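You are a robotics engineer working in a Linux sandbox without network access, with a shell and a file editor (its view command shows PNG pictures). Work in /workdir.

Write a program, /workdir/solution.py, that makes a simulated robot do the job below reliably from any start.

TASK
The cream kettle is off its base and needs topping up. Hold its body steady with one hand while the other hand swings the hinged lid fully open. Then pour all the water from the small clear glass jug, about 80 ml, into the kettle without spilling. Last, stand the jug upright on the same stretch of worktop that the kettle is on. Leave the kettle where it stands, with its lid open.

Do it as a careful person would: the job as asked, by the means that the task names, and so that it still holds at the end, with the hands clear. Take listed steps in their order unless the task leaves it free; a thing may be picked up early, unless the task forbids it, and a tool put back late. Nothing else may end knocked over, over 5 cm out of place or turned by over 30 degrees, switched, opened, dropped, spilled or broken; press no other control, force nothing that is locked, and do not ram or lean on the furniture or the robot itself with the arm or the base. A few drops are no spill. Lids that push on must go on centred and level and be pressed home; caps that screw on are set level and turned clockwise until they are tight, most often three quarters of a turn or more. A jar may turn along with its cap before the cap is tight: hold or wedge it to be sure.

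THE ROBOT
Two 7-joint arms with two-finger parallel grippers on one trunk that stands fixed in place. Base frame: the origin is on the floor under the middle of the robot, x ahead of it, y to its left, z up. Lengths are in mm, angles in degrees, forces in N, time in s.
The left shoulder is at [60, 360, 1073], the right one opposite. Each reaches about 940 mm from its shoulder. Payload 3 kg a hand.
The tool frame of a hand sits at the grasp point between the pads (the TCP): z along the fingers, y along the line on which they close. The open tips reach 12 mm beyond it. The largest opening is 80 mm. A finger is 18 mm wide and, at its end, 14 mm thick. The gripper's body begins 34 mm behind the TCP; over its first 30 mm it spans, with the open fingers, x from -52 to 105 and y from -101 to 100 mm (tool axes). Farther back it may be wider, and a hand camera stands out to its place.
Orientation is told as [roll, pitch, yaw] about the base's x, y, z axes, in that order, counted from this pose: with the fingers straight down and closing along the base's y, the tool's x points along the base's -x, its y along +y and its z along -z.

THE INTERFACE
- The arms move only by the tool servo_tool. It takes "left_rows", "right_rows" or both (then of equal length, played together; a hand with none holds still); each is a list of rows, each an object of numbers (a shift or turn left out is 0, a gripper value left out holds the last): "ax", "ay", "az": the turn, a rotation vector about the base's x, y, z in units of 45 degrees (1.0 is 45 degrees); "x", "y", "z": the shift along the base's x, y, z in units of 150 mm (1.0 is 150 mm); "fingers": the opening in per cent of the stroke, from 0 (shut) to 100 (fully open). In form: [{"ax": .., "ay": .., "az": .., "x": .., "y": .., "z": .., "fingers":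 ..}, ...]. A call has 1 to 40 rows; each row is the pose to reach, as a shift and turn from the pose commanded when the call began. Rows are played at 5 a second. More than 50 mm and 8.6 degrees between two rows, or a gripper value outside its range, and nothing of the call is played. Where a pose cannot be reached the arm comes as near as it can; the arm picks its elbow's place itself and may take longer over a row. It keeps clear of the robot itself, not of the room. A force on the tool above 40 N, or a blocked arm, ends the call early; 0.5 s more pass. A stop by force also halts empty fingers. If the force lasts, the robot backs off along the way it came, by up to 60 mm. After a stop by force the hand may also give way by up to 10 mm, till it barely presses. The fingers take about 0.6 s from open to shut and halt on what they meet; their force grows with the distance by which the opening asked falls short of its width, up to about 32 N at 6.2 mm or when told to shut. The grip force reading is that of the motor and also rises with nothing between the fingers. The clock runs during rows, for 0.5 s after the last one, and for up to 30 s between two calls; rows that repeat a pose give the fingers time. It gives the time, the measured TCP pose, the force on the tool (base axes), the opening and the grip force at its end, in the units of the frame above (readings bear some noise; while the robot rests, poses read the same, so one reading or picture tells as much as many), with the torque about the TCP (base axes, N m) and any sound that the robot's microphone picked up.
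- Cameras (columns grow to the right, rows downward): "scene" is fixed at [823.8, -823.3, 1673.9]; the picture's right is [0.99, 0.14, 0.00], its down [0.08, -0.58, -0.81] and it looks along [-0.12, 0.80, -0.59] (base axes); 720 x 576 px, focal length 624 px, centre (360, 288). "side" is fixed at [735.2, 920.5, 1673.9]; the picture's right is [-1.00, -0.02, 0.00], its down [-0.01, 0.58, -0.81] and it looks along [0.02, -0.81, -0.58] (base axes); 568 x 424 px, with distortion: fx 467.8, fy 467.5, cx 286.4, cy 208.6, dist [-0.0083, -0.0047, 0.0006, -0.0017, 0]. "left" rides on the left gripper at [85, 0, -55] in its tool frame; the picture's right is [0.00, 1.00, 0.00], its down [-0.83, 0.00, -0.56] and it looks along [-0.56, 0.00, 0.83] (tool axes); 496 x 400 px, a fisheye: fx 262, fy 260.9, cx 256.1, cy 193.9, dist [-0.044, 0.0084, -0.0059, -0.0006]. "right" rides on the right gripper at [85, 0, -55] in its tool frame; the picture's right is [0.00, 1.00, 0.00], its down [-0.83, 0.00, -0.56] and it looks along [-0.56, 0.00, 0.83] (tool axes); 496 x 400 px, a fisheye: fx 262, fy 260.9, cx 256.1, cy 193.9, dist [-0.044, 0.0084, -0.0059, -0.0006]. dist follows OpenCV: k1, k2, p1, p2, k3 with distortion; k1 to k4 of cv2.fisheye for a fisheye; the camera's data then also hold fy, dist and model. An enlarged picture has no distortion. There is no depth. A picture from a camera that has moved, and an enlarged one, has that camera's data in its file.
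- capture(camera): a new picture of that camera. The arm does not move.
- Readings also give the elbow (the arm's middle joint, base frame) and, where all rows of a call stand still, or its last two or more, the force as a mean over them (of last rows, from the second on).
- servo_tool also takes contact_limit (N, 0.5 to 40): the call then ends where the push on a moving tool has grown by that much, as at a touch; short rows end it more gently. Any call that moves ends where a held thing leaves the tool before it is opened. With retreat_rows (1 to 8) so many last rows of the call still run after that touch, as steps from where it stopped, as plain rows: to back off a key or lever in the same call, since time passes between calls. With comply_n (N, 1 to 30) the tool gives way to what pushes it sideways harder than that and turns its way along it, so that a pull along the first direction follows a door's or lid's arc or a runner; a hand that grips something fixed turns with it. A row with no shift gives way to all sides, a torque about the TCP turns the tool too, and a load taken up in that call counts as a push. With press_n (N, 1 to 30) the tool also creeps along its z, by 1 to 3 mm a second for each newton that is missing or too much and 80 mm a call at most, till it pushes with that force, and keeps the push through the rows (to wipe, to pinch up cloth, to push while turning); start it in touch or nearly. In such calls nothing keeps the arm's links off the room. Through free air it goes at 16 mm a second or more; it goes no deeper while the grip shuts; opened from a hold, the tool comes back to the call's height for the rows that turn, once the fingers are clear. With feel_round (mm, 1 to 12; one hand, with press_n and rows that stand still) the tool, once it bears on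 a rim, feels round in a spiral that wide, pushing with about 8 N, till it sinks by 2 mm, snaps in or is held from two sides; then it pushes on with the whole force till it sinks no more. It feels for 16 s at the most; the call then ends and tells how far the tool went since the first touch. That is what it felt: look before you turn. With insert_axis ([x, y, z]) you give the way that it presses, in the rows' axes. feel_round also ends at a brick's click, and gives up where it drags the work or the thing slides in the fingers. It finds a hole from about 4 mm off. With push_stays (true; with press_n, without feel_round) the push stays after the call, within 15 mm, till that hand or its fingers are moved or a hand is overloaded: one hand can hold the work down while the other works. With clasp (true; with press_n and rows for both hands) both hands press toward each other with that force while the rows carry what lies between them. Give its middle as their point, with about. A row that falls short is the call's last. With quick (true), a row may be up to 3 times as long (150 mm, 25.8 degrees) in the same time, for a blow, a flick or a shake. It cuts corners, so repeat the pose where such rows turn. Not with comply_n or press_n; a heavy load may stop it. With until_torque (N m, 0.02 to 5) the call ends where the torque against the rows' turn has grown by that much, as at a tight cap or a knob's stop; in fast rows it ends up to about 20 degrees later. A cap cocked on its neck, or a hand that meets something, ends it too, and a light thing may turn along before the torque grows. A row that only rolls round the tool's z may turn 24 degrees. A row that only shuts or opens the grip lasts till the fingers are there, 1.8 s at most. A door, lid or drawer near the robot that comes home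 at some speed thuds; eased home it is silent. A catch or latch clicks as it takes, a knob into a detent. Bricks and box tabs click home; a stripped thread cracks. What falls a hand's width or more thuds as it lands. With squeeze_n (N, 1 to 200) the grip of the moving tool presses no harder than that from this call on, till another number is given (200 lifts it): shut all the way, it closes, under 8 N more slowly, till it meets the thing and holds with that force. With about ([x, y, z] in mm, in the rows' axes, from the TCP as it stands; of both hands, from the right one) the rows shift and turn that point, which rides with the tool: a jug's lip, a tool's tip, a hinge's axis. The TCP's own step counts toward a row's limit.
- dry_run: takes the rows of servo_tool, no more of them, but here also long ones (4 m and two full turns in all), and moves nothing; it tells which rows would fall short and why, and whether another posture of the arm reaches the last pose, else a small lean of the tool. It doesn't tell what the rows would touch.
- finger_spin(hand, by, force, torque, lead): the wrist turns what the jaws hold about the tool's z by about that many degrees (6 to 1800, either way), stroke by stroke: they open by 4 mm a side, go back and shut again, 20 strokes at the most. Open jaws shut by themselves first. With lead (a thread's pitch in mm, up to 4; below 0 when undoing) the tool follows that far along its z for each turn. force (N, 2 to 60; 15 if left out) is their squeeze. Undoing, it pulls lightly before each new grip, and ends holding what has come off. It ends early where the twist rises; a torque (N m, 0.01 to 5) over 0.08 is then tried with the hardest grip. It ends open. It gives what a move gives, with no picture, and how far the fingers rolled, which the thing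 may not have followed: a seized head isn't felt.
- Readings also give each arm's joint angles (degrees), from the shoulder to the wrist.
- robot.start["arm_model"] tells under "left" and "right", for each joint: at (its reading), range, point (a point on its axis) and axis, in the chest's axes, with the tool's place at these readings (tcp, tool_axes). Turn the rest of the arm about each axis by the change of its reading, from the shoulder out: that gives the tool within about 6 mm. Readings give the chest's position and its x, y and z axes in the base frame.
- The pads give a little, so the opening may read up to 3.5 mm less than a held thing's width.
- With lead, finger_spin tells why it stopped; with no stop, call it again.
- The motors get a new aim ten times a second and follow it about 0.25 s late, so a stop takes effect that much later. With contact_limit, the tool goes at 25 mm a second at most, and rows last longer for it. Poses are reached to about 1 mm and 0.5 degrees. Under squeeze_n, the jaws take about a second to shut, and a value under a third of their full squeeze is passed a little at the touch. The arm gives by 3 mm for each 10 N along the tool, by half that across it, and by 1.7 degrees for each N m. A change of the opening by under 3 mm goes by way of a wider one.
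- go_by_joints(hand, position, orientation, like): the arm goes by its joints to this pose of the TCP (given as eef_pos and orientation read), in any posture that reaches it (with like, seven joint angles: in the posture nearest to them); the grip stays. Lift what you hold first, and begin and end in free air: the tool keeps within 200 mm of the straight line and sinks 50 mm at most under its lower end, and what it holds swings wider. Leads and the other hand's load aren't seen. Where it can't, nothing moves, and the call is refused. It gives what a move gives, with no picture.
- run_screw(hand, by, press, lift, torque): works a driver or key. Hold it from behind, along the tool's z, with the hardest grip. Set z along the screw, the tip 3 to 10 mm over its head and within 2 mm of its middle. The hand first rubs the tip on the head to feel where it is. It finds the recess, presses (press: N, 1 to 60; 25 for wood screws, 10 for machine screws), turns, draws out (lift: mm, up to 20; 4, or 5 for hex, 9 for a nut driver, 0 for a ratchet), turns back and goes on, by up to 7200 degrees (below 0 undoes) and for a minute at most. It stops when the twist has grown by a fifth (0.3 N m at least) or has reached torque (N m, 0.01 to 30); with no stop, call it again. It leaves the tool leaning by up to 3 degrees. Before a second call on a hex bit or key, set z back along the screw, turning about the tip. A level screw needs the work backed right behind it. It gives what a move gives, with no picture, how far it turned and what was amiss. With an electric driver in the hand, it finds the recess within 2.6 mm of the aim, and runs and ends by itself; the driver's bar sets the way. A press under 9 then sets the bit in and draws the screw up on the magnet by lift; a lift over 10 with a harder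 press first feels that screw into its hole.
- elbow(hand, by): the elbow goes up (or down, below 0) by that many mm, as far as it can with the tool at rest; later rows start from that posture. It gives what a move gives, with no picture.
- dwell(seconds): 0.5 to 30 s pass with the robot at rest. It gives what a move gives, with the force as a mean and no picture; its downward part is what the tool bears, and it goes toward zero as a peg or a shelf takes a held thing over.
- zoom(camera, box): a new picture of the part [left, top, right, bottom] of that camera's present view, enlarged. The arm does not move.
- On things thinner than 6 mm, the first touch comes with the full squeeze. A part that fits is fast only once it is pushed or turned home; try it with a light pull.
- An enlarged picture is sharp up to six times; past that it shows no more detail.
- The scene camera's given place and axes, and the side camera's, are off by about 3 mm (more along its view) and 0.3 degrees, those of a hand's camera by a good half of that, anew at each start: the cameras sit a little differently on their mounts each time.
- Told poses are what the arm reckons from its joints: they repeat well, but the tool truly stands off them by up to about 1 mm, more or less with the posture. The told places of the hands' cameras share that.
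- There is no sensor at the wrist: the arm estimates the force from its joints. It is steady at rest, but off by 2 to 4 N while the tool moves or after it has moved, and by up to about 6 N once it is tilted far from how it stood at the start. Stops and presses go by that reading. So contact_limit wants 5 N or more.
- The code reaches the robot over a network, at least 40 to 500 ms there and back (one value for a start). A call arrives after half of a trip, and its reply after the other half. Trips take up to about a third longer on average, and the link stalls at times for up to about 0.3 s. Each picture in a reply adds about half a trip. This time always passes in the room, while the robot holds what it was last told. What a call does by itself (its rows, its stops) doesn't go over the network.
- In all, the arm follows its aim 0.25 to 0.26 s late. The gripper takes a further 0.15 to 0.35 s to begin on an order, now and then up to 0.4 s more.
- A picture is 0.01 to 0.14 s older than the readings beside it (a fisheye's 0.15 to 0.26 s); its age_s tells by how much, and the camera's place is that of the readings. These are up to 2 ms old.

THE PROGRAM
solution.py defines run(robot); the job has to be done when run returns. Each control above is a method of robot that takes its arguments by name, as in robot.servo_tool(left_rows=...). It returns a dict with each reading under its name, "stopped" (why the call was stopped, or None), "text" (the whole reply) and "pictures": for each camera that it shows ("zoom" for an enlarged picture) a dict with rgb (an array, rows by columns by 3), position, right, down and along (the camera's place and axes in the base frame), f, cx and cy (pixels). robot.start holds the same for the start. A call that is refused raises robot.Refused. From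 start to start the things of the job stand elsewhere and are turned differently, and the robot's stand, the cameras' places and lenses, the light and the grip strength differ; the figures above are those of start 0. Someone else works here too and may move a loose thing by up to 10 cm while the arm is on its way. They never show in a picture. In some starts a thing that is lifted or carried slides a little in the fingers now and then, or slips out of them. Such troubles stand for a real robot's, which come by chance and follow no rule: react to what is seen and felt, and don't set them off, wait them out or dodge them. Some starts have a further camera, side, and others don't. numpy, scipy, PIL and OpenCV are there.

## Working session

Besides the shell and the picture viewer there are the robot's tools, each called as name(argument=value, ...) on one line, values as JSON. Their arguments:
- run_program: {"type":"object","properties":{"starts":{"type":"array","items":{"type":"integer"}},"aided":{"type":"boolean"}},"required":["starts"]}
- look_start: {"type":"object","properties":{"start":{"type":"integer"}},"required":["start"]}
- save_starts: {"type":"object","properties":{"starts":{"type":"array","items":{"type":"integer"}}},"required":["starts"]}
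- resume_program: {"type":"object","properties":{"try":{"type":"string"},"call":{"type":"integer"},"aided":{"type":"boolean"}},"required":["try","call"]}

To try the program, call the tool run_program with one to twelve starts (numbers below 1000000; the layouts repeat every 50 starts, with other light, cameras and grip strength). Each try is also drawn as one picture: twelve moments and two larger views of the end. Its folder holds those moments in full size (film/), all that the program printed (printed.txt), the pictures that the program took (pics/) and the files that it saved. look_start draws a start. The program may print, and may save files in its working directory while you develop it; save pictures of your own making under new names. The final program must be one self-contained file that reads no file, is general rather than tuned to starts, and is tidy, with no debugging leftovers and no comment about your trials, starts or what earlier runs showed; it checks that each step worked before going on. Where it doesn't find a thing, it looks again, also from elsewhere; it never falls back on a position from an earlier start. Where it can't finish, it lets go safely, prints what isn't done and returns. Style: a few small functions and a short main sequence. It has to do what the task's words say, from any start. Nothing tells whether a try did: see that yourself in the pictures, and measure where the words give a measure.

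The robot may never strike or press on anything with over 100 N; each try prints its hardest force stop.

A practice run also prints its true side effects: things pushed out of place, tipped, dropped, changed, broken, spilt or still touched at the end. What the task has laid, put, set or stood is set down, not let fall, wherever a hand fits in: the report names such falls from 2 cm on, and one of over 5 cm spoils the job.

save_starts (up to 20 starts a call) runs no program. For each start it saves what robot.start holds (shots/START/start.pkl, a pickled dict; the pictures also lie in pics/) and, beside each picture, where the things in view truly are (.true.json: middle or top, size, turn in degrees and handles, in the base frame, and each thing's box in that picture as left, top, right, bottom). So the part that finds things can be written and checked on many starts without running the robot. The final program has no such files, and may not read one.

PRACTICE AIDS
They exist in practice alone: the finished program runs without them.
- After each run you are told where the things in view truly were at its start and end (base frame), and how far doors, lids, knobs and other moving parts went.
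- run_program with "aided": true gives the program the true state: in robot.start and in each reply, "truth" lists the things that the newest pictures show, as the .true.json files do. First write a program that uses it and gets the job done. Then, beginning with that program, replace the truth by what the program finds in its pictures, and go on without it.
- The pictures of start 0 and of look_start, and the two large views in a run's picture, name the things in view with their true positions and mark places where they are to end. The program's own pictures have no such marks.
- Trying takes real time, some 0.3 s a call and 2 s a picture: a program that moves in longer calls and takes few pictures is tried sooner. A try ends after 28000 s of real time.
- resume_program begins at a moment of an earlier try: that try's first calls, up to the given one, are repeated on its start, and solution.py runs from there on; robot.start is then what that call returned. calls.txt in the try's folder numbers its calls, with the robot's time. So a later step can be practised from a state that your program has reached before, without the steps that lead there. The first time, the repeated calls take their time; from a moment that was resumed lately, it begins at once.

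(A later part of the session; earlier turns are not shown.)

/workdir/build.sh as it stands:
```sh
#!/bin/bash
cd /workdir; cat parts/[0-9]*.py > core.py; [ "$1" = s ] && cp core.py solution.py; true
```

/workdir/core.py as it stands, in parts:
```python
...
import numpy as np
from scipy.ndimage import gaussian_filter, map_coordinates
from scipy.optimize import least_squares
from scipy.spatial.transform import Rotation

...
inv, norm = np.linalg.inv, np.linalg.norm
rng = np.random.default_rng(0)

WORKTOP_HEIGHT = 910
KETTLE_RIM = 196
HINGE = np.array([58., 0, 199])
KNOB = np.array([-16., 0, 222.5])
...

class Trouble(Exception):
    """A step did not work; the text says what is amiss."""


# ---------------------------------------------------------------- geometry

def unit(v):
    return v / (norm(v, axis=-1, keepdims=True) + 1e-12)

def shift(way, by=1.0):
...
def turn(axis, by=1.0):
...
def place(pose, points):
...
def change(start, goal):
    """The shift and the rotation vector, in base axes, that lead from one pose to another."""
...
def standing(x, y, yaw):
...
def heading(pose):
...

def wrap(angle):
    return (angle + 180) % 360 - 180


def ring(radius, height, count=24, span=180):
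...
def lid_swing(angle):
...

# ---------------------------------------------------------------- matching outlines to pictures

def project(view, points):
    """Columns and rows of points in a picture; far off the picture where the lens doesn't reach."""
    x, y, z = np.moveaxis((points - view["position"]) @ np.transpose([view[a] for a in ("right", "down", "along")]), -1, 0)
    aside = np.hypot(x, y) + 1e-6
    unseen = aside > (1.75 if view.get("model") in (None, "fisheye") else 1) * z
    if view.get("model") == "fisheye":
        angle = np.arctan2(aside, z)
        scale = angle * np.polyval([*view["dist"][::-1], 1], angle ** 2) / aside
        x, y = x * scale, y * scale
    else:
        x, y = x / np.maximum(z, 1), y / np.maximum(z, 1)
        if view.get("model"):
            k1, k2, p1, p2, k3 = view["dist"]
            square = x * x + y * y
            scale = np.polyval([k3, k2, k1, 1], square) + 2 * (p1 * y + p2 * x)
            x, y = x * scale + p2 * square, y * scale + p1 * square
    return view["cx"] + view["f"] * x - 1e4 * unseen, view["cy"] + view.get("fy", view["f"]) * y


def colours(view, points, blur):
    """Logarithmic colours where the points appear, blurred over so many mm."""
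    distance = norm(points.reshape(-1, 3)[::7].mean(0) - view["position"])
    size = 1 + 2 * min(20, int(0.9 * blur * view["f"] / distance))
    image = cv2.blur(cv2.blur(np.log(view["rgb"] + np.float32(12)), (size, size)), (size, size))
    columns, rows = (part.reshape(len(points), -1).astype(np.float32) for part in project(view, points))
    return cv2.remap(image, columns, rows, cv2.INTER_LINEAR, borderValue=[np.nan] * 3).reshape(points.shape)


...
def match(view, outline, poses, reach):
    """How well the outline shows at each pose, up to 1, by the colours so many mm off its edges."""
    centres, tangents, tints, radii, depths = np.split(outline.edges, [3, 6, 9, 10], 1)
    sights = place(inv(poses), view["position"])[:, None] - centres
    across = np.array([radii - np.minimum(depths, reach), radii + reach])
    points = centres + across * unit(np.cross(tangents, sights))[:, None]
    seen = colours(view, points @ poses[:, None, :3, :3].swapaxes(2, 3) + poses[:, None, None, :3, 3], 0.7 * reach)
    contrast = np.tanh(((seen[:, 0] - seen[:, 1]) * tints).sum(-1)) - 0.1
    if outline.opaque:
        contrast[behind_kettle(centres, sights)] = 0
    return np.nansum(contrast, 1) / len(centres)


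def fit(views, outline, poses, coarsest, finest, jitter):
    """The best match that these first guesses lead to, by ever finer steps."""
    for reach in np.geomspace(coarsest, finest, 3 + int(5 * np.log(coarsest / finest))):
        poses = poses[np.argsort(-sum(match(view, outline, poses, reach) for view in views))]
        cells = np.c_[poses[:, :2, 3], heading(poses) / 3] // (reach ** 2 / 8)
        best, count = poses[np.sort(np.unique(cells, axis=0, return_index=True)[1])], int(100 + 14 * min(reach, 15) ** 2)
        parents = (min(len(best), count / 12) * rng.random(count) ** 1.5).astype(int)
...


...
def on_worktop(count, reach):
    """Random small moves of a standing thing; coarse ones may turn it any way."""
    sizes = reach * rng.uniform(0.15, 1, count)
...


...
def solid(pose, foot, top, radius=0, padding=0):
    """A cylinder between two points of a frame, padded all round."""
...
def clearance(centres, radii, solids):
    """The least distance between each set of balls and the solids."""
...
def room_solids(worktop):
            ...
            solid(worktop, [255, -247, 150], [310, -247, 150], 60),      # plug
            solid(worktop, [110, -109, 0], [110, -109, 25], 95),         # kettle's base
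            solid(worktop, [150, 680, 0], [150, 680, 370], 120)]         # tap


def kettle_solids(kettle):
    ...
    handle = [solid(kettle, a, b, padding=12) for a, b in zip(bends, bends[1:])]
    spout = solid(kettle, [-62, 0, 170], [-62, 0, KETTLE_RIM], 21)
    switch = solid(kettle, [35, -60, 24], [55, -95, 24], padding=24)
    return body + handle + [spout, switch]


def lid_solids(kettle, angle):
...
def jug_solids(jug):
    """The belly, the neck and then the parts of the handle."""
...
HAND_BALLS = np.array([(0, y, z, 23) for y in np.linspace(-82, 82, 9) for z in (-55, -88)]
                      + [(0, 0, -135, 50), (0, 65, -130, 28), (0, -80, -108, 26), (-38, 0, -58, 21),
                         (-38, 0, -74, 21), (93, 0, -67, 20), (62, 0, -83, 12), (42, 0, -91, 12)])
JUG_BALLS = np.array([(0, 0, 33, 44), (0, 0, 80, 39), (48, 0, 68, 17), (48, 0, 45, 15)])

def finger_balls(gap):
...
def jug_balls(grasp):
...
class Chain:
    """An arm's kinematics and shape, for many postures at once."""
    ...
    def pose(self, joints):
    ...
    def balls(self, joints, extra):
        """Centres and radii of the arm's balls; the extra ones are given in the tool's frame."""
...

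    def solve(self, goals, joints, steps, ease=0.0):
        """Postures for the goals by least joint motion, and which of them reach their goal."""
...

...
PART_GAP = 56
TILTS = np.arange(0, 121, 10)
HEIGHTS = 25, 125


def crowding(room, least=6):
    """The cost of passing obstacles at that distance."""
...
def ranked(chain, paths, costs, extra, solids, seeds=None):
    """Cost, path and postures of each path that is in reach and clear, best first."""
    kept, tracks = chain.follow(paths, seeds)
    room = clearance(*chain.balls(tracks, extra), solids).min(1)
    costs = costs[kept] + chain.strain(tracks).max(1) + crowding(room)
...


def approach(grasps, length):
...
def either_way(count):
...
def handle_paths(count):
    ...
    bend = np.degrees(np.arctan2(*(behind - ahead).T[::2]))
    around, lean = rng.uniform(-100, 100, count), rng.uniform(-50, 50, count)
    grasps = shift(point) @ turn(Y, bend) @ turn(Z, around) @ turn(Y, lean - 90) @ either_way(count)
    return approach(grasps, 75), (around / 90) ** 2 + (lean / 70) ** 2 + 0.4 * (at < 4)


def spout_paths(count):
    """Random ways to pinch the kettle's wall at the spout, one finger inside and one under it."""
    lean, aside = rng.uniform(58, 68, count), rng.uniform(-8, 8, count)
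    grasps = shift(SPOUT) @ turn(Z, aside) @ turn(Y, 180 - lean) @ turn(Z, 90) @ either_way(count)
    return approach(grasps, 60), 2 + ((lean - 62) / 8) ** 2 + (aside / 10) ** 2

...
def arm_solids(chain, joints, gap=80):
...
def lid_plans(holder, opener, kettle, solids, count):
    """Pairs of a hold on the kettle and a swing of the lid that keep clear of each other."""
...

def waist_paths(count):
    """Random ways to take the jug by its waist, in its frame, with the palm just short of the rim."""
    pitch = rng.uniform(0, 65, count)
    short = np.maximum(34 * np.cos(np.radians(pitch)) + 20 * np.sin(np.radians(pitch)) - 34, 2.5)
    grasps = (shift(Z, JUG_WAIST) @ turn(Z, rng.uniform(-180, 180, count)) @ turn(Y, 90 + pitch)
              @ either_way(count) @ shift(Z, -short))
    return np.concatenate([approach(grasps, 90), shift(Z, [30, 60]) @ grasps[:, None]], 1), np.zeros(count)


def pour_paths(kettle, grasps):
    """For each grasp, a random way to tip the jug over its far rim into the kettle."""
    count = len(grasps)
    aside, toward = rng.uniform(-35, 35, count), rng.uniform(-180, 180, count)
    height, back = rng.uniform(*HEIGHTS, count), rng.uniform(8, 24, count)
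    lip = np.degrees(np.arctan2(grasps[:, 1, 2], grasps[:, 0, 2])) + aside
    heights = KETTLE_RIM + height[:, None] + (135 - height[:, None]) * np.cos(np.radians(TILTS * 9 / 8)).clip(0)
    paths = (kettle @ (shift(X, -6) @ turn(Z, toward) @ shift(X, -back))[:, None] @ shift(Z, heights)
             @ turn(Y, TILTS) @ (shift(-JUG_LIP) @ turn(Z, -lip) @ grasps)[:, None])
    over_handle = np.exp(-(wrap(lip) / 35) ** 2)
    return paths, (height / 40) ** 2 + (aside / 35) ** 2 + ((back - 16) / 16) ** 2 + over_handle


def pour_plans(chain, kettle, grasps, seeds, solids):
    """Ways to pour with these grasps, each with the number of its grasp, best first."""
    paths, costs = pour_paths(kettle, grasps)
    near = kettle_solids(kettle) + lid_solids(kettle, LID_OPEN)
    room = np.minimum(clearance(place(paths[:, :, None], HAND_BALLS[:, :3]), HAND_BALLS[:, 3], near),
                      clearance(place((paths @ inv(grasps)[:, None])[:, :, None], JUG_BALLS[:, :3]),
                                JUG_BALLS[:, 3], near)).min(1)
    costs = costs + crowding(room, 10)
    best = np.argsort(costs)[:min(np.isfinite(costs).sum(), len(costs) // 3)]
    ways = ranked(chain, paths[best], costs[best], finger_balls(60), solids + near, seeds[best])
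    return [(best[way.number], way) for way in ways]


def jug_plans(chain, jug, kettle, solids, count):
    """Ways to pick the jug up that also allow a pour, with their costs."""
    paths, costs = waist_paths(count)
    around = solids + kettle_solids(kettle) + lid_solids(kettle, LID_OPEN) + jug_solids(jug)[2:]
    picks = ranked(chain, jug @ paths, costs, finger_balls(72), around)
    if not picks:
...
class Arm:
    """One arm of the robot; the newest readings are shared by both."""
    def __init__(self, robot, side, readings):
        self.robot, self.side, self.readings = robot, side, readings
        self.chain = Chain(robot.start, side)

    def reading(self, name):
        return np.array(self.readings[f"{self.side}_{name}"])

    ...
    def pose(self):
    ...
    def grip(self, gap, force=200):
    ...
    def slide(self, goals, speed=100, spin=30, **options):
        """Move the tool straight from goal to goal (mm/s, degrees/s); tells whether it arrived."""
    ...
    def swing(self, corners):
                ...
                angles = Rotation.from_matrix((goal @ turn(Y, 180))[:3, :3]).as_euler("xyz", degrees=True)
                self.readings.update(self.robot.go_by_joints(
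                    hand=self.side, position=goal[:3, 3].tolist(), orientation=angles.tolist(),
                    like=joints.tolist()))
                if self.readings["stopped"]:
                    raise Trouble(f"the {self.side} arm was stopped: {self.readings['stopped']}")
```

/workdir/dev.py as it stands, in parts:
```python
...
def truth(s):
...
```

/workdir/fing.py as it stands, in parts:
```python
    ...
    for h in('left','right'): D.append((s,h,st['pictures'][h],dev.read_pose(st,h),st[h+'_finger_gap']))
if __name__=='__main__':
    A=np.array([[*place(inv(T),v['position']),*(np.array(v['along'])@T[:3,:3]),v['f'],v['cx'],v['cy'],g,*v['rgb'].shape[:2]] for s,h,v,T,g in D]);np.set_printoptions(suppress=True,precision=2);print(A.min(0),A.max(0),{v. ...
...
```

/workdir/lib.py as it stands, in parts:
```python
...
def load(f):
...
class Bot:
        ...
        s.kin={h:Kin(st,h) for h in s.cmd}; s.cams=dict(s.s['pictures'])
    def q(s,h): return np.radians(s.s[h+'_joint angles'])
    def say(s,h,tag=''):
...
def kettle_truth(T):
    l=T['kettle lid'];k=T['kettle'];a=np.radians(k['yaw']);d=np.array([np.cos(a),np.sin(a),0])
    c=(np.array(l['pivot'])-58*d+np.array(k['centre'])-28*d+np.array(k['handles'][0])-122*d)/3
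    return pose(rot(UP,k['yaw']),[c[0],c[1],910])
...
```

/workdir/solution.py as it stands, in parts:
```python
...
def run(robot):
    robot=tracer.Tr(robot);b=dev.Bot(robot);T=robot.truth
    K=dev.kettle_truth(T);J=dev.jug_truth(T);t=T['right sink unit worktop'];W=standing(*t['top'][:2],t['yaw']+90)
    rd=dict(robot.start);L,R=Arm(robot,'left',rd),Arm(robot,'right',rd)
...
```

```bash
cd /workdir && cat > parts/20_vision.py <<'EOF'

# ---------------------------------------------------------------- outlines of the things

# How a thing's logarithmic red, green and blue differ from those beside it.
DARK, WOOD, GLASS = (-0.6, -0.6, -0.4), (3, 0, -3), (-4, 0, 6)
GREEN, PINK, BLUE, WATER = (-5, 8.5, -3.5), (2, -3.4, 1.4), (-0.6, 0, 0.5), (-7, 2, 4)


def edge(line, colour, radius=0, depth=99):
    """Rows of point, tangent, colour, radius and depth, for a line with the colour on its left."""
    return np.c_[line, unit(np.gradient(line, axis=0)), np.tile([*colour, radius, depth], (len(line), 1))]


def tube(line, colour, radius):
    return np.r_[edge(line, colour, radius, radius), edge(line[::-1], colour, radius, radius)]


def ball(height, colour, radius):
    return edge(ring(0.1, height, 16), colour, radius, radius)


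def spaced(line, count):
    lengths = np.r_[0, np.cumsum(norm(np.diff(line, axis=0), axis=1))]
    return np.transpose([np.interp((np.arange(count) + 0.5) / count, lengths / lengths[-1], column)
                         for column in np.transpose(line)])


PAD = spaced([(9, 32.5, -14.8), (9, 39, -14.8), (9, 48.8, -5.3), (9, 48.8, 9.7), (9, 39, 9.7)], 24)
PADS = np.r_[edge(PAD, DARK), edge(PAD[::-1] * [1, -1, 1], DARK)]
WORKTOP = edge(spaced([(-312, 700, 0), (-312, -380, 0), (308, -380, 0), (308, 402, 0),
                       (-222, 402, 0), (-222, 700, 0)], 90), WOOD)
LID = edge(ring(57.7, 198.5, 24, 135), DARK, 1.2)
KETTLE = np.r_[LID, tube(spaced(KETTLE_HANDLE, 16), DARK, 11), tube(SWITCH, DARK, 11),
               edge(ring(77.5, 0.5), DARK, depth=4), edge(ring(77, 13)[::-1], DARK, depth=4)]
JUG = np.r_[tube(ring(32.2, 99), GLASS, 1.8), tube(spaced(JUG_HANDLE, 16), GREEN, 3.8), ball(35, GLASS, 43)]
BYSTANDERS = {"tea tin": (np.r_[ball(35, PINK, 38), ball(85, PINK, 42)], 52, 115),    # outline, radius, height
              "mug": (ball(40, BLUE, 42), 80, 100),
              "kettle's base": (edge(ring(88, 10), DARK, 5), 95, 25)}


# ---------------------------------------------------------------- matching outlines to pictures

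def project(view, points):
    """Columns and rows of points in a picture; far off the picture where the lens doesn't reach."""
    x, y, z = np.moveaxis((points - view["position"]) @ view["axes"].T, -1, 0)
    aside = np.hypot(x, y) + 1e-6
    unseen = aside > 1.75 * z
    if view.get("model") == "fisheye":
        angle = np.arctan2(aside, z)
        scale = angle * np.polyval([*view["dist"][::-1], 1], angle ** 2) / aside
        x, y = x * scale, y * scale
    else:
        x, y = x / np.maximum(z, 1), y / np.maximum(z, 1)
        if view.get("model"):
            k1, k2, p1, p2, k3 = view["dist"]
            square = np.minimum(x * x + y * y, 1)
            scale = np.polyval([k3, k2, k1, 1], square) + 2 * (p1 * y + p2 * x)
            x, y = x * scale + p2 * square, y * scale + p1 * square
    return np.where(unseen, -99, view["cx"] + view["f"] * x), view["cy"] + view.get("fy", view["f"]) * y


def colours(view, points, blur):
    """Logarithmic colours where the points appear, blurred over so many mm."""
    distance = norm(points.reshape(-1, 3)[::7].mean(0) - view["position"])
    size = 1 + 2 * min(20, int(blur * view["f"] / distance))
    image = cv2.blur(cv2.blur(view["logs"], (size, size)), (size, size))
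    columns, rows = (part.reshape(len(points), -1).astype(np.float32) for part in project(view, points))
    return cv2.remap(image, columns, rows, cv2.INTER_LINEAR, borderValue=[np.nan] * 3).reshape(points.shape)


def behind_kettle(points, sights):
    nearest = -(points[:, :2] * sights[..., :2]).sum(-1) / (sights[..., :2] ** 2).sum(-1)
    under_rim = (KETTLE_RIM - points[:, 2]) / np.maximum(sights[..., 2], 1)
    x, y, z = np.moveaxis(points + np.minimum(nearest, under_rim).clip(0, 1)[..., None] * sights, -1, 0)
    return (np.hypot(x, y) < 75 - 0.08 * z) & (under_rim > 0)


def match(view, outline, poses, reach):
    """How well the outline shows at each pose, up to 1, by the colours so many mm off its edges."""
    centres, tangents, tints, radii, depths = np.split(outline, [3, 6, 9, 10], 1)
    sights = place(inv(poses), view["position"])[:, None] - centres
    across = np.array([radii - np.minimum(depths, reach), radii + reach])
    points = centres + across * unit(np.cross(tangents, sights))[:, None]
    seen = colours(view, points @ poses[:, None, :3, :3].swapaxes(2, 3) + poses[:, None, None, :3, 3], 0.63 * reach)
    contrast = np.tanh(((seen[:, 0] - seen[:, 1]) * tints).sum(-1)) - 0.1
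    if outline is KETTLE:
        contrast[behind_kettle(centres, sights)] = 0
    return np.nansum(contrast, 1) / len(centres)


def fit(views, outline, poses, coarsest, finest, jitter):
    """The best match that these first guesses lead to, by ever finer steps."""
    for reach in np.geomspace(coarsest, finest, 3 + int(5 * np.log(coarsest / finest))):
        poses = poses[np.argsort(-sum(match(view, outline, poses, reach) for view in views))]
        cell, count = min(reach, 15) ** 2 / 8, int(100 + 14 * min(reach, 15) ** 2)
        firsts = np.unique(np.c_[poses[:, :2, 3], heading(poses) / 3] // cell, axis=0, return_index=True)[1]
        best = poses[np.sort(firsts)[:count // 12]]
        poses = np.r_[best[:10], best[(len(best) * rng.random(count) ** 1.5).astype(int)] @ jitter(count, reach)]
    return best[0]


def on_worktop(count, reach):
    """Random small moves of a standing thing; coarse ones may turn it any way."""
    sizes = reach * rng.uniform(0.15, 1, count)
    angles = rng.normal(0, sizes * np.where(sizes > 7, 8, 1))
    return shift(rng.normal(0, [1, 1, 0], (count, 3)), 0.7 * sizes) @ turn(Z, angles)


def on_floor(count, reach):
    return shift(rng.normal(0, [1, 1, 0], (count, 3)), 0.4 * reach) @ turn(Z, rng.normal(0, reach / 14, count))


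def in_space(count, reach):
    return shift(rng.normal(size=(count, 3)), reach * rng.uniform(0.15, 1, count))


def scattered(frame, depth, width, yaw, count):
    spots = rng.uniform(-1, 1, (count, 3)) * [depth, width, 0]
    return frame @ shift(spots) @ turn(Z, rng.uniform(-yaw, yaw, count))


class Sighting:
    """A standing thing, fitted in each view by itself since each camera is off in its own way."""

    def __init__(self, views, outline, guess):
        self.views = views
        self.fits = np.array([fit([view], outline, guess @ on_worktop(400, 7), 5, 1.2, on_worktop)
                              for view in views])
        self.scores = self.shows(outline)[:, 0]
        sights = np.array([view["position"] for view in views]) - place(guess, outline[:, :3].mean(0))
        trust = (1e-4 + (self.scores / 0.15 - 1).clip(0, 1)) / (1 + (norm(sights, axis=1) / 300) ** 2)
        level = unit(sights)[:, :2]
        weights = trust[:, None, None] * (np.eye(2) - 0.8 * level[:, :, None] * level[:, None])
        x, y = np.linalg.solve(weights.sum(0), (weights @ self.fits[:, :2, 3:]).sum(0))[:, 0]
        self.pose = standing(x, y, heading(guess) + np.average(heading(inv(guess) @ self.fits), weights=trust))
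        self.sure = (self.scores - 0.15).clip(0).sum() > 0.2

    def shows(self, outline, moves=np.eye(4)[None], reach=1.5):
        return np.array([match(view, outline, pose @ moves, reach) for view, pose in zip(self.views, self.fits)])


def lid_angle(kettle):
    """The angle at which the lid stands up, or 0 where it doesn't."""
    angles = np.arange(40, 96, 2)
    scores = (kettle.shows(LID, lid_swing(angles), 3) - 0.15).clip(0).sum(0)
    return angles[scores.argmax()] * (scores.max() > 0.35)


def holds_water(jug):
    lines = (edge(ring(radius, level), WATER, depth=2) for radius, level in ((35.5, 9), (38, 15), (39.5, 22.5)))
    return any((jug.shows(line) - 0.2).clip(0).sum() > 0.3 for line in lines)


class Eyes:
    """The cameras; those on the hands are set right by where they see their own open fingers."""

    def __init__(self, robot, arms):
        self.robot, self.errors = robot, {}
        for arm in arms:
            view = self.view(arm.side, robot.capture(camera=arm.side)["pictures"][arm.side])
            pads = fit([view], PADS, arm.pose @ in_space(500, 4), 3, 0.4, in_space)
            if match(view, PADS, pads[None], 1) > 0.45:
                self.errors[arm.side] = view["axes"] @ change(arm.pose, pads)[0]

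    def view(self, camera, picture):
        axes = np.array([picture[name] for name in ("right", "down", "along")])
        return {**picture, "camera": camera, "axes": axes, "logs": np.log(picture["rgb"].astype(np.float32) + 12),
                "position": picture["position"] - self.errors.get(camera, np.zeros(3)) @ axes}

    def overview(self):
        return [self.view(camera, self.robot.capture(camera=camera)["pictures"][camera])
                for camera in self.robot.start["pictures"]]

    def close_up(self, view, points):
        """An enlarged picture round the points, or the same one where that shows no more."""
        pixels, size = np.array(project(view, points)), np.array(view["rgb"].shape[1::-1])
        margin = 0.2 * np.ptp(pixels, axis=1).max()
        low, high = (pixels.min(1) - margin).clip(0, size), (pixels.max(1) + margin).clip(0, size)
        if (high - low).min() < 25 or ((high - low) / size).max() > 0.6 or pixels.min() < 0:
            return view
        reply = self.robot.zoom(camera=view["camera"], box=np.r_[low, high].astype(int).tolist())
        return self.view(view["camera"], reply["pictures"]["zoom"])

    def inspect(self, views, outline, guess):
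        return Sighting([self.close_up(view, place(guess, outline[:, :3])) for view in views], outline, guess)

EOF
python3 - <<'EOF'
s=open('/workdir/parts/10_head.py').read()
s=s.replace("from scipy.ndimage import gaussian_filter, map_coordinates\nfrom scipy.optimize import least_squares\n","")
a=s.index('HINGE =');b=s.index('class Trouble')
s=s[:a]+'''HINGE = np.array([60., 0, 199])
KNOB = np.array([-14., 0, 222.5])
SPOUT = np.array([-76., 0, 193.5])
SWITCH = np.array([[53., -93, 22], [59, -104, 22]])
LID_OPEN = 81
KETTLE_HANDLE = np.array([[64., 0, 178], [90, 0, 180], [104, 0, 177], [115, 0, 168], [121, 0, 153],
                          [126, 0, 76], [123, 0, 58], [111, 0, 46], [80, 0, 36]])
JUG_WAIST = 79
JUG_LIP = np.array([33., 0, 99])
JUG_HANDLE = np.array([[32, 0, 73], [38, 0, 78.5], [45, 0, 80], [53, 0, 77], [58, 0, 69],
                       [59.5, 0, 58], [57, 0, 46], [52, 0, 36], [45, 0, 29]])


'''+s[b:]
s=s.replace('''    """A step did not work; the text says what is amiss."""
''','''    """A step did not work; the text says what is amiss."""


def check(condition, complaint):
    if not condition:
        raise Trouble(complaint)
''')
open('/workdir/parts/10_head.py','w').write(s)
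s=open('/workdir/lib.py').read()
s=s.replace("-58*d+np.array(k['centre'])-28*d+np.array(k['handles'][0])-122*d","-60*d+np.array(k['centre'])-30*d+np.array(k['handles'][0])-124*d")
open('/workdir/lib.py','w').write(s)
s=open('/workdir/parts/30_plan.py').read()
s="\n"+s.lstrip()
s=s.replace("            solid(worktop, [110, -109, 0], [110, -109, 25], 95),         # kettle's base\n","")
s=s.replace("[-62, 0, 170], [-62, 0, KETTLE_RIM]","[-60, 0, 170], [-60, 0, KETTLE_RIM]").replace("solid(kettle, [35, -60, 24], [55, -95, 24], padding=24)","solid(kettle, SWITCH[0] * Z, SWITCH[1], padding=24)")
s=s.replace('''JUG_BALLS = np''','''TRUNK = [solid(np.eye(4), -900 * X, 150 * X, 3000)] + [
    solid(shift(Y, y), 60 * X, 60 * X + 1450 * Z, 150) for y in (-360, 360)]
JUG_BALLS = np''')
s=s.replace('''    def solve(self''','''    def room(self, joints, extra, solids):
        centres, radii = self.balls(joints, extra)
        hand = len(self.ball_radii)
        return np.minimum(clearance(centres, radii, solids), clearance(centres[..., hand:, :], radii[hand:], TRUNK))

    def solve(self''')
s=s.replace("room = clearance(*chain.balls(tracks, extra), solids).min(1)","room = chain.room(tracks, extra, solids).min(1)")
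s=s.replace("TILTS = np.arange(0, 121, 10)\nHEIGHTS = 25, 125\n","TILTS = np.linspace(0, 124, 13)\n")
a=s.index('def waist_paths')
s=s[:a]+'''def waist_paths(count):
    """Random ways to take the jug by its waist and lift it, in its frame, the palm just short of the rim."""
    pitch = rng.uniform(5, 62, count)
    short = np.maximum(34 * np.cos(np.radians(pitch)) + 21 * np.sin(np.radians(pitch)) - 34, 2.5)
    grasps = (shift(Z, JUG_WAIST) @ turn(Z, rng.uniform(-180, 180, count)) @ turn(Y, 90 + pitch)
              @ either_way(count) @ shift(Z, -short))
    return lifting(grasps), ((pitch - 40) / 50) ** 2


def lifting(grasps):
    return np.concatenate([approach(grasps, 90), shift(Z, [35, 70]) @ grasps[:, None]], 1)


def pour_paths(kettle, grasps):
    """For each grasp, a random way to tip the jug over its far rim so that the stream lands mid-kettle."""
    count = len(grasps)
    aside, toward = rng.uniform(-35, 35, count), rng.uniform(-180, 180, count)
    height, aim = rng.uniform(30, 125, count), rng.uniform([-20, -9, 0], [3, 9, 0], (count, 3))
    lip = np.degrees(np.arctan2(grasps[:, 1, 2], grasps[:, 0, 2])) + aside
    heights = KETTLE_RIM + height[:, None] + (140 - height[:, None]) * np.cos(np.radians(TILTS * 9 / 8)).clip(0)
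    paths = (kettle @ (shift(aim) @ turn(Z, toward) @ shift(X, -2.3 * np.sqrt(height)))[:, None]
             @ shift(Z, heights) @ turn(Y, TILTS) @ (shift(-JUG_LIP) @ turn(Z, -lip) @ grasps)[:, None])
    over_handle = np.exp(-(wrap(lip) / 35) ** 2)
    return paths, (height / 65) ** 2 + (aside / 40) ** 2 + (norm(aim + 5 * X, axis=1) / 16) ** 2 + over_handle


def pour_plans(chain, kettle, grasps, seeds, solids):
    """Ways to pour with these grasps, each with the number of its grasp, best first."""
    paths, costs = pour_paths(kettle, grasps)
    near = kettle_solids(kettle) + lid_solids(kettle, LID_OPEN)
    jugs = paths @ inv(grasps)[:, None]
    room = np.minimum(clearance(place(paths[:, :, None], HAND_BALLS[:, :3]), HAND_BALLS[:, 3], near),
                      clearance(place(jugs[:, :, None], JUG_BALLS[:, :3]), JUG_BALLS[:, 3], near)).min(1)
    costs = costs + crowding(room, 10)
    clear = np.flatnonzero(np.isfinite(costs))
    ways = ranked(chain, paths[clear], costs[clear], finger_balls(60), solids + near, seeds[clear])
    return [(clear[way.number], way) for way in ways]


def jug_plans(chain, jug, kettle, solids, count):
    """Ways to pick the jug up that also allow a pour, with their costs."""
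    paths, costs = waist_paths(count)
    around = solids + kettle_solids(kettle) + lid_solids(kettle, LID_OPEN) + jug_solids(jug)[2:]
    picks = ranked(chain, jug @ paths, costs, finger_balls(72), around)
    if not picks:
        return []
    picks = [picks[i] for i in (len(picks) * rng.random(5 * count) ** 1.5).astype(int)]
    grasps = inv(jug) @ np.array([pick.path[3] for pick in picks])
    seeds = np.array([pick.joints[-1] for pick in picks])
    pours = pour_plans(chain, kettle, grasps, seeds + rng.normal(0, 12, seeds.shape), solids)
    return [(picks[i].cost + pour.cost + (abs(pour.joints[0] - seeds[i]).max() / 90) ** 2, picks[i], pour)
            for i, pour in pours]


def on_stretch(worktop, jugs, margin):
    return (abs((inv(worktop) @ jugs)[..., :2, 3]) < STRETCH / 2 - margin).all(-1)


def landing_plans(chain, worktop, jug, grasp, seed, solids, count):
    """Ways to stand the jug well inside the stretch, near where it stood; each is a lift in reverse."""
    moves = shift(rng.normal(0, [1, 1, 0], (count, 3)), rng.uniform(0, 110, count)) @ turn(Z, rng.normal(0, 25, count))
    room = clearance(place((jug @ moves)[:, None], JUG_BALLS[:, :3]), JUG_BALLS[:, 3], solids[1:])
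    costs = (norm(moves[:, :3, 3], axis=1) / 120) ** 2 + (heading(moves) / 60) ** 2 + crowding(room, 12)
    costs[~on_stretch(worktop, jug @ moves, 70)] = np.inf
    return ranked(chain, lifting(jug @ moves @ grasp), costs, finger_balls(80), solids, np.tile(seed, (count, 1)))


def route(chain, start, goal, solids, grasp=None):
    """Postures between which the arm can go straight by its joints; a held jug stays upright."""
    extra = finger_balls(80) if grasp is None else jug_balls(grasp)
    ends = chain.room(np.array([start, goal]), extra, solids)
    corners = np.linspace(start, goal, 5)[None]
    for spread in np.r_[np.geomspace(25, 4, 8), 0, np.geomspace(45, 4, 20), 0]:
        joints = np.linspace(corners[:, :-1], corners[:, 1:], 14, axis=2).reshape(len(corners), -1, 7)
        wanted = np.minimum(np.minimum(ends[0] - 1 + 0.7 * abs(joints - start).max(-1),
                                       ends[1] - 1 + 0.7 * abs(joints - goal).max(-1)), 35)
        faults = wanted - chain.room(joints, extra, solids)
        if grasp is not None:
            faults = np.maximum(faults, lean(chain.pose(joints) @ inv(grasp)) - 20)
        costs = norm(np.diff(corners, axis=1), axis=2).sum(1) + 3 * faults.clip(0).sum(1)
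        best = np.argsort(costs)[:5]
        if faults[best[0]].max() < 5 and (len(corners) == 1 or not spread):
            return [goal] if spread else corners[best[0], 1:]
        detours = rng.normal(size=(80, 1, 7)) + rng.normal(0, 0.6, (80, 5, 7))
        detours *= spread * rng.random((80, 5, 1)) * np.c_[[0, 1, 1, 1, 0]]
        corners = np.r_[corners[best], np.clip(corners[rng.choice(best, 80)] + detours,
                                               np.minimum(chain.low, start), np.maximum(chain.high, start))]
    raise Trouble("there is no free way for the arm")

'''
open('/workdir/parts/30_plan.py','w').write(s)
s=open('/workdir/parts/10_head.py').read()
s=s.replace("WORKTOP_HEIGHT = 910\n","WORKTOP_HEIGHT = 910\nSTRETCH = np.array([596, 747])\n").replace('''def wrap''','''def lean(pose):
    return np.degrees(np.arccos(pose[..., 2, 2].clip(-1, 1)))


def wrap''')
open('/workdir/parts/10_head.py','w').write(s)
s=open('/workdir/parts/30_plan.py').read()
s=s.replace("around, lean = ","around, slant = ").replace("turn(Y, lean - 90)","turn(Y, slant - 90)").replace("(lean / 70)","(slant / 70)").replace("lean, aside = ","slant, aside = ").replace("180 - lean)","180 - slant)").replace("(lean - 62)","(slant - 62)")
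open('/workdir/parts/30_plan.py','w').write(s)
s=open('/workdir/parts/40_arm.py').read()
s="\n"+s.lstrip()
s=s.replace('''        self.chain = Chain(robot.start, side)
''','''        self.chain = Chain(robot.start, side)
        self.grasp = None       # the tool's pose in the jug's frame while it carries the jug
        self.way_out = 0        # how far the hand has to draw back before it can move freely
''')
a=s.index("                self.readings.update(self.robot.go_by_joints(")
s=s[:a]+'''                try:
                    self.readings.update(self.robot.go_by_joints(
                        hand=self.side, position=goal[:3, 3].tolist(), orientation=angles.tolist(),
                        like=joints.tolist()))
                    arrived = not self.readings["stopped"]
                except self.robot.Refused:
                    arrived = self.slide(self.chain.pose(np.linspace(self.joints, joints, 5)[1:]))
                check(arrived, f"the {self.side} arm was stopped on its way")

    def take(self, path, opening, widths, force=200):
        """Go in along the path and shut the fingers on something of such a width."""
        self.grip(opening)
        self.way_out = norm(change(path[0], path[-1])[0])
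        check(self.slide(path, contact_limit=15), f"the {self.side} hand met something on its way in")
        check(widths[0] < self.grip(0, force) < widths[1], f"the {self.side} hand missed its hold")

    def let_go(self):
        if self.way_out:
            self.grip(min(self.gap + 28, 80))
            self.slide(self.pose @ shift(Z, -self.way_out), 70)
        self.grasp, self.way_out = None, 0

'''
open('/workdir/parts/40_arm.py','w').write(s)
EOF
cat > parts/50_steps.py <<'EOF'

# ---------------------------------------------------------------- the job

class Kitchen:
    """The arms, the cameras and where the things were last seen."""

    def __init__(self, robot):
        readings = dict(robot.start)
        self.robot, self.arms = robot, [Arm(robot, side, readings) for side in ("left", "right")]
        self.eyes = Eyes(robot, self.arms)
        self.worktop = self.kettle = self.jug = self.lift_posture = None
        self.fixtures = [solid(standing(0, 0, 0), -900 * Z, 380 * Z, 3000)]
        self.lid, self.jug_empty, self.jug_placed = 0, False, False

    def find(self, views, outline, coarsest, count):
        guesses = scattered(self.worktop @ shift(Y, 40), 300, 430, 180, count)
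        return fit(views, outline, guesses, coarsest, coarsest / 3, on_worktop)

    def survey(self):
        views = self.eyes.overview()
        if self.worktop is None:
            found = fit(views, WORKTOP, scattered(standing(550, 0, 0), 500, 850, 100, 6000), 80, 8, on_floor)
            check(sum(match(view, WORKTOP, found[None], 8) for view in views) > 0.6, "the worktop isn't seen")
            self.worktop = found
        self.fixtures = room_solids(self.worktop) + [solid(self.find(views, outline, 21, 2000), 0 * Z, height * Z, radius)
                                                     for outline, radius, height in BYSTANDERS.values()]
        kettle = self.eyes.inspect(views, KETTLE, self.find(views, KETTLE, 16, 5000))
        check(kettle.sure, "the kettle isn't seen")
        self.kettle, self.lid = kettle.pose, lid_angle(kettle)
        jug = self.eyes.inspect(views, JUG, self.find(views, JUG, 12, 9000))
        check(jug.sure, "the jug isn't seen standing")
        self.jug = jug.pose
        self.jug_empty = self.jug_empty and not holds_water(jug)
        self.jug_placed = self.jug_empty and on_stretch(self.worktop, self.jug, 45)

    def look_again(self, outline, pose, name):
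        """The small correction to a thing's pose that new pictures give."""
        seen = self.eyes.inspect(self.eyes.overview(), outline, pose)
        offset, rotation = change(pose, seen.pose)
        check(seen.sure and norm(offset) < 8 and norm(rotation) < 6, f"the {name} isn't where it was")
        return seen.pose @ inv(pose)

    def other_arm(self, arm):
        other = self.arms[arm is self.arms[0]]
        return arm_solids(other.chain, other.joints, other.gap)

    def obstacles(self, arm):
        solids = self.fixtures + self.other_arm(arm)
        if self.kettle is not None:
            solids += kettle_solids(self.kettle) + lid_solids(self.kettle, self.lid)
        return solids + (jug_solids(self.jug) if self.jug is not None and arm.grasp is None else [])

    def go(self, arm, joints):
        if abs(joints - arm.joints).max() > 5:
            arm.swing(route(arm.chain, arm.joints, joints, self.obstacles(arm), arm.grasp))

    def undone(self):
        steps = (("opening the lid", self.lid > 72), ("pouring the water", self.jug_empty),
                 ("standing the jug down", self.jug_placed))
        return [name for name, done in steps if not done]


def best_plan(planner, complaint):
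    """The cheapest plan; the search widens while it has found only awkward ones."""
    plans = []
    for count, enough in ((700, 7), (1500, 11), (1500, 14), (1500, 0)):
        plans = sorted(plans + planner(count), key=lambda plan: plan[0])[:1]
        if plans and plans[0][0] < enough:
            break
    check(plans, complaint)
    return plans[0][1:]


def open_lid(kitchen):
    kettle, solids = kitchen.kettle, kitchen.fixtures + jug_solids(kitchen.jug)
    hold, swing, holder, opener = best_plan(
        lambda count: [(*plan, a, b) for a, b in (kitchen.arms, kitchen.arms[::-1])
                       for plan in lid_plans(a.chain, b.chain, kettle, solids, count)],
        "the kettle is out of reach for two hands")
    by_spout = (inv(kettle) @ hold.path[-1])[0, 3] < 0
    kitchen.go(holder, hold.joints[0])
    path = kitchen.look_again(KETTLE, kettle, "kettle") @ hold.path
    holder.take(path, *((36, (3, 19)) if by_spout else (PART_GAP, (18, 29))))
    kitchen.go(opener, swing.joints[0])
    path = kitchen.look_again(KETTLE, kettle, "kettle") @ swing.path
    opener.take(path[:4], PART_GAP, (19, 27), 13)
    check(opener.slide(path[4:12], 25, 15) and opener.gap > 10, "the lid didn't come all the way up")
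    kitchen.lid = LID_OPEN
    for arm in (opener, holder):
        arm.let_go()
        kitchen.go(arm, arm.chain.rest)


def pour_water(kitchen):
    kettle, jug = kitchen.kettle, kitchen.jug
    pick, pour, arm = best_plan(
        lambda count: [(*plan, a) for a in kitchen.arms
                       for plan in jug_plans(a.chain, jug, kettle, kitchen.fixtures + kitchen.other_arm(a), count)],
        "the jug is out of reach for a pour")
    kitchen.go(arm, pick.joints[0])
    path = kitchen.look_again(JUG, jug, "jug") @ pick.path
    arm.take(path[:4], 80, JUG_GAPS)
    arm.grasp, kitchen.lift_posture = inv(jug) @ pick.path[3], pick.joints[-1]
    check(arm.slide(path[4:], 45) and arm.gap > JUG_GAPS[0], "the jug didn't come up with the hand")
    if not kitchen.jug_empty:
        kitchen.go(arm, pour.joints[0])
        path = kitchen.look_again(KETTLE, kettle, "kettle") @ pour.path
        kitchen.jug_empty = arm.slide(path[:7], 60, 20) and arm.slide(path[7:], 60, 6)
        kitchen.robot.dwell(seconds=1.5)
        reached = norm(change(arm.pose, path)[1], axis=1).argmin()
        check(arm.slide(path[reached::-1]) and kitchen.jug_empty, "the pour was cut short")
    stand_jug(kitchen, arm)


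def stand_jug(kitchen, arm):
    landing, = best_plan(
        lambda count: [(way.cost, way) for way in landing_plans(
            arm.chain, kitchen.worktop, kitchen.jug, arm.grasp, kitchen.lift_posture, kitchen.obstacles(arm), count)],
        "there is no free place for the jug")
    kitchen.go(arm, landing.joints[-1])
    arm.slide([landing.path[-1], shift(Z, 20) @ landing.path[3]], 50)
    arm.slide(shift(Z, -1) @ landing.path[3], 15, contact_limit=8)
    check(norm(change(arm.pose, landing.path[3])[0]) < 15, "the jug didn't reach the worktop")
    kitchen.jug = landing.path[3] @ inv(arm.grasp)
    arm.let_go()


def clear_hands(kitchen):
    """Stand a held jug down, let go of everything and raise the hands, the upper one first."""
    for arm in sorted(kitchen.arms, key=lambda arm: -arm.pose[2, 3]):
        if arm.grasp is not None and arm.gap > 3:
            stand_jug(kitchen, arm)
        arm.let_go()
        kitchen.go(arm, arm.chain.rest)


def look_around(kitchen):
    """Survey the worktop, if need be from other places."""
    for aside in (0, 18, -18):
        for arm in kitchen.arms[::-1 if aside < 0 else 1]:
            kitchen.go(arm, arm.chain.rest + aside * np.array([1, 0, 0, 0, 0, 0, 2]))
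        try:
            return kitchen.survey()
        except Trouble:
            if aside < 0:
                raise


def run(robot):
    kitchen = Kitchen(robot)
    for tries_left in range(10, -1, -1):
        try:
            clear_hands(kitchen)
            look_around(kitchen)
            if not kitchen.undone() or not tries_left:
                break
            (pour_water if kitchen.lid > 72 else open_lid)(kitchen)
        except (Trouble, robot.Refused) as trouble:
            print(f"Setback: {trouble}.")
    print(f"Not done: {', '.join(kitchen.undone())}." if kitchen.undone() else "Done.")
EOF
sed -i 's/^JUG_WAIST = 79/JUG_WAIST = 79\nJUG_GAPS = 56, 69/' parts/10_head.py; ./build.sh
cat > feas.py <<'EOF'
from core import *
import core,dev,pickle,time,sys,os
def Wt(s):
    t=dev.truth(s)['right sink unit worktop'];return standing(*t['top'][:2],t['yaw']+90)
def desc(pick,pour,J,K):
    g=inv(J)@pick.path[3];j=inv(K)@pour.path[9]@inv(g)
    lip=place(j,ring(33,99,360));lip=lip[lip[:,2].argmin()]
    return f'{pick.cost:.1f}+{pour.cost:.1f} a{np.degrees(np.arcsin(-g[2,2])):.0f} az{np.degrees(np.arctan2(g[1,2],g[0,2])):.0f} cam{"+-"[int(g[2,0]<0)]} h{lip[2]-196:.0f} to{np.degrees(np.arctan2(j[1,2],j[0,2])):.0f} dq{abs(pour.joints[0]-pick.joints[-1]).max():.0f}'
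class Fake:
    def __init__(s,n): s.start=pickle.load(open(f'/workdir/shots/{n}/start.pkl','rb'))
    def capture(s,camera): return s.start
    def zoom(s,camera,box): return {'pictures':{'zoom':s.start['pictures'][camera]}}
def kitchen(s,fresh=False):
    k=Kitchen(Fake(s));f=f'/tmp/fix{s}.pkl'
    if fresh or not os.path.exists(f): k.survey();pickle.dump((k.worktop,k.fixtures,k.kettle,k.jug),open(f,'wb'))
    k.worktop,k.fixtures,k.kettle,k.jug=pickle.load(open(f,'rb'));return k
def go(k,a,q):
    try: r=route(a.chain,a.joints,q,k.obstacles(a),a.grasp);o=f'{len(r)}:{norm(np.diff(np.r_[[a.joints],r],axis=0),axis=1).sum()/max(1,norm(q-a.joints)):.1f}' if len(r)>1 else '-'
    except Trouble: o='NOWAY'
    a.readings[a.side+'_joint angles']=q;return o
def put(a,q): a.readings[a.side+'_joint angles']=q
def study(k):
    K,J=k.kettle,k.jug;t=time.time();out=''
    try:
        S=k.fixtures+jug_solids(J)
        hold,sw,H,O=best_plan(lambda c:[(*p,a,b) for a,b in(k.arms,k.arms[::-1]) for p in lid_plans(a.chain,b.chain,K,S,c)],'nolid')
        out+=f' {H.side[0]}{"S" if (inv(K)@hold.path[-1])[0,3]<0 else "H"} {hold.cost:.1f}+{sw.cost:.1f} '+go(k,H,hold.joints[0]);put(H,hold.joints[-1]);out+=' '+go(k,O,sw.joints[0]);put(O,sw.joints[-1]);k.lid=81
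        out+=' '+go(k,O,O.chain.rest);put(H,hold.joints[0]);out+=' '+go(k,H,H.chain.rest)
    except Trouble as e: out+=' NOLID'
    out+=f' {time.time()-t:.0f}s |';t=time.time();k.lid=81
    try:
        pick,pour,A=best_plan(lambda c:[(*p,a) for a in k.arms for p in jug_plans(a.chain,J,K,k.fixtures+k.other_arm(a),c)],'NOJUG')
        out+=f' {A.side[0]} '+desc(pick,pour,J,K)+' '+go(k,A,pick.joints[0]);put(A,pick.joints[-1]);A.grasp=inv(J)@pick.path[3];out+=' '+go(k,A,pour.joints[0])
        l,=best_plan(lambda c:[(w.cost,w) for w in landing_plans(A.chain,k.worktop,J,A.grasp,pick.joints[-1],k.obstacles(A),c)],'NOLAND')
        out+=f' L{l.cost:.1f} '+go(k,A,l.joints[-1]);k.jug=l.path[3]@inv(A.grasp);A.grasp=None;put(A,l.joints[0]);out+=' '+go(k,A,A.chain.rest)
    except Trouble as e: out+=f' {e}'
    return out+f' {time.time()-t:.0f}s'
if __name__=='__main__':
  for s in eval(sys.argv[1]):
    k=kitchen(s);print(s,[place(inv(k.worktop),f[0])[:2].round().astype(int).tolist() for f in k.fixtures[-3:]],k.lid,study(k),flush=True)
EOF
export OMP_NUM_THREADS=1; (timeout 570 python3 feas.py "range(15)" > /tmp/a.txt 2>&1 & timeout 570 python3 feas.py "range(15,30)" > /tmp/b.txt 2>&1; wait); cat /tmp/a.txt /tmp/b.txt
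```

```text
0 [[174, 214], [179, 357], [112, -109]] 0  lH 2.8+3.4 4:1.2 - - 4:1.3 7s | l 2.9+7.1 a37 az-153 cam- h116 to-41 dq39 - 4:1.3 L1.0 4:1.3 - 10s
1 [[107, 122], [135, 238], [111, -110]] 0  lS 3.7+3.6 - - - - 6s | l 2.2+4.9 a22 az-59 cam+ h63 to65 dq28 - 4:2.3 L0.5 4:1.7 - 10s
2 [[167, 215], [180, 344], [110, -110]] 0  lH 2.1+3.7 - - - - 3s | r 1.1+6.0 a48 az25 cam- h106 to-80 dq56 4:1.1 4:2.8 L0.7 4:1.2 4:1.1 13s
3 [[149, 243], [178, 360], [111, -107]] 0  lH 1.8+3.3 - - - - 6s | r 2.3+6.1 a41 az145 cam- h88 to62 dq88 NOWAY NOWAY L0.8 NOWAY NOWAY 32s
4 [[174, 170], [181, 296], [111, -111]] 0  rH 2.3+2.7 4:1.1 - 4:1.1 4:1.1 12s | r 0.8+10.3 a40 az-10 cam- h123 to-94 dq66 - 4:1.7 L1.0 4:1.2 4:1.1 17s
5 [[184, 232], [185, 371], [110, -110]] 0  lS 3.8+4.2 - - - - 6s | r 1.8+6.1 a5 az-8 cam+ h114 to43 dq80 4:1.2 4:1.4 L1.2 4:1.1 4:1.4 14s
6 [[157, 161], [185, 288], [111, -112]] 0  lH 2.0+2.8 - - - - 8s | l 1.4+5.8 a16 az40 cam+ h119 to-76 dq30 - NOWAY L0.7 4:3.1 - 21s
7 [[170, 51], [185, 153], [111, -108]] 0  lH 2.0+2.8 - - 4:1.1 - 8s | r 4.6+7.1 a31 az-169 cam- h124 to-25 dq64 - 4:1.8 L2.1 4:2.0 4:1.1 17s
8 [[72, 111], [124, 245], [110, -112]] 0  lS 3.6+3.8 - - - - 7s | l 2.1+6.1 a44 az152 cam- h67 to-81 dq40 - 4:1.4 L0.6 4:1.5 - 9s
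9 [[83, 130], [102, 240], [111, -110]] 0  lH 2.3+3.2 - - - - 4s | r 3.8+5.1 a38 az155 cam- h80 to63 dq89 4:1.3 4:1.2 L1.6 4:1.3 4:1.4 14s
10 [[177, 18], [182, 147], [114, -110]] 0  lS 3.1+4.6 4:1.1 - - 4:1.1 9s | r 1.3+6.7 a26 az-26 cam+ h90 to-73 dq71 4:1.2 4:1.7 L0.9 4:2.4 4:1.2 22s
11 [[119, 76], [185, 198], [110, -107]] 0  lS 3.2+4.2 - - 4:1.0 - 7s | l 1.5+5.6 a52 az177 cam- h82 to80 dq31 - 4:2.5 L0.4 4:1.3 - 8s
12 [[129, 128], [133, 240], [111, -108]] 0  lH 2.2+2.7 - - - - 6s | r 2.4+9.5 a32 az3 cam- h123 to-67 dq78 4:1.3 4:1.4 L2.3 4:1.3 4:1.3 20s
13 [[175, 58], [179, 183], [109, -107]] 0  lH 2.0+2.9 4:1.2 - - 4:1.1 8s | r 1.7+6.8 a10 az1 cam+ h118 to65 dq45 4:1.2 4:1.5 L1.2 4:1.5 4:1.3 11s
14 [[104, 133], [128, 240], [112, -110]] 0  lS 3.0+3.5 - - - - 4s | l 2.5+5.1 a39 az-165 cam- h78 to-63 dq48 - 4:1.2 L0.7 4:1.1 - 8s
15 [[165, 221], [178, 327], [113, -105]] 0  lH 2.1+4.2 - - - - 1s | NOJUG 7s
16 [[123, 141], [146, 243], [116, -109]] 0  lS 2.9+3.6 - - - - 5s | r 1.8+8.1 a36 az41 cam- h120 to72 dq95 4:1.1 4:1.2 L1.4 4:1.0 4:1.2 20s
17 [[114, 107], [127, 241], [110, -112]] 0  rH 2.0+2.9 4:1.1 - - 4:1.1 8s | r 2.9+11.0 a6 az31 cam+ h91 to-12 dq153 4:1.3 4:1.9 L1.7 NOWAY 4:1.3 28s
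18 [[178, 148], [182, 275], [110, -107]] 0  lH 1.9+3.0 4:1.1 - - 4:1.2 8s | r 0.8+8.4 a28 az-23 cam+ h124 to-76 dq82 4:1.0 4:1.5 L0.9 4:1.6 4:1.2 18s
19 [[146, 70], [183, 197], [105, -111]] 0  rH 2.1+2.6 - - 4:1.1 - 10s | l 1.7+6.4 a35 az49 cam- h122 to49 dq44 - 4:1.1 L1.5 4:1.1 - 9s
20 [[200, 125], [228, 249], [110, -107]] 0  rH 2.1+2.7 4:1.1 - - 4:1.0 12s | l 2.5+9.1 a7 az-49 cam+ h91 to-12 dq55 - 4:1.3 L1.4 4:1.2 - 10s
21 [[168, 231], [182, 339], [110, -106]] 0  lH 2.2+2.7 4:1.1 - - 4:1.2 8s | r 0.9+6.7 a41 az23 cam- h106 to-80 dq64 4:1.1 4:1.1 L0.9 4:1.1 4:1.2 14s
22 [[205, 115], [222, 245], [109, -108]] 0  lH 2.2+2.8 4:1.1 - - 4:1.4 11s | l 1.4+7.7 a9 az33 cam+ h100 to-6 dq50 - 4:1.5 L1.0 4:1.6 - 8s
23 [[212, 113], [222, 245], [111, -111]] 0  lH 4.6+2.9 4:1.0 - - 4:1.0 10s | r 2.5+5.4 a46 az-130 cam+ h111 to-81 dq42 4:1.1 4:2.8 L0.5 4:3.2 4:1.0 14s
24 [[139, 120], [150, 244], [111, -110]] 0  lH 1.8+3.8 - - - - 4s | NOJUG 8s
25 [[172, 192], [184, 317], [115, -108]] 0  lS 3.0+4.0 - - - - 6s | l 2.7+6.0 a10 az59 cam+ h114 to-48 dq33 - 4:1.3 L0.7 4:1.1 - 12s
26 [[130, 136], [146, 240], [111, -108]] 0  lH 2.1+2.7 4:1.3 - - 4:1.2 11s | NOJUG 7s
27 [[170, 61], [183, 170], [112, -108]] 0  lH 3.0+2.7 4:1.6 - - NOWAY 12s | l 1.7+6.4 a14 az-48 cam+ h82 to-65 dq70 - 4:1.5 L0.7 4:1.3 - 9s
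28 [[171, 73], [182, 176], [110, -106]] 0  lH 2.0+3.1 - - - - 4s | r 3.2+5.3 a38 az65 cam- h86 to58 dq80 4:1.0 4:1.5 L1.0 4:1.9 4:1.1 14s
29 [[165, 112], [183, 204], [113, -109]] 0  lH 5.7+3.5 4:1.1 - - 4:1.1 9s | r 2.2+4.6 a5 az-44 cam+ h100 to-47 dq67 4:1.1 4:1.3 L1.4 4:2.2 4:1.3 14s
```

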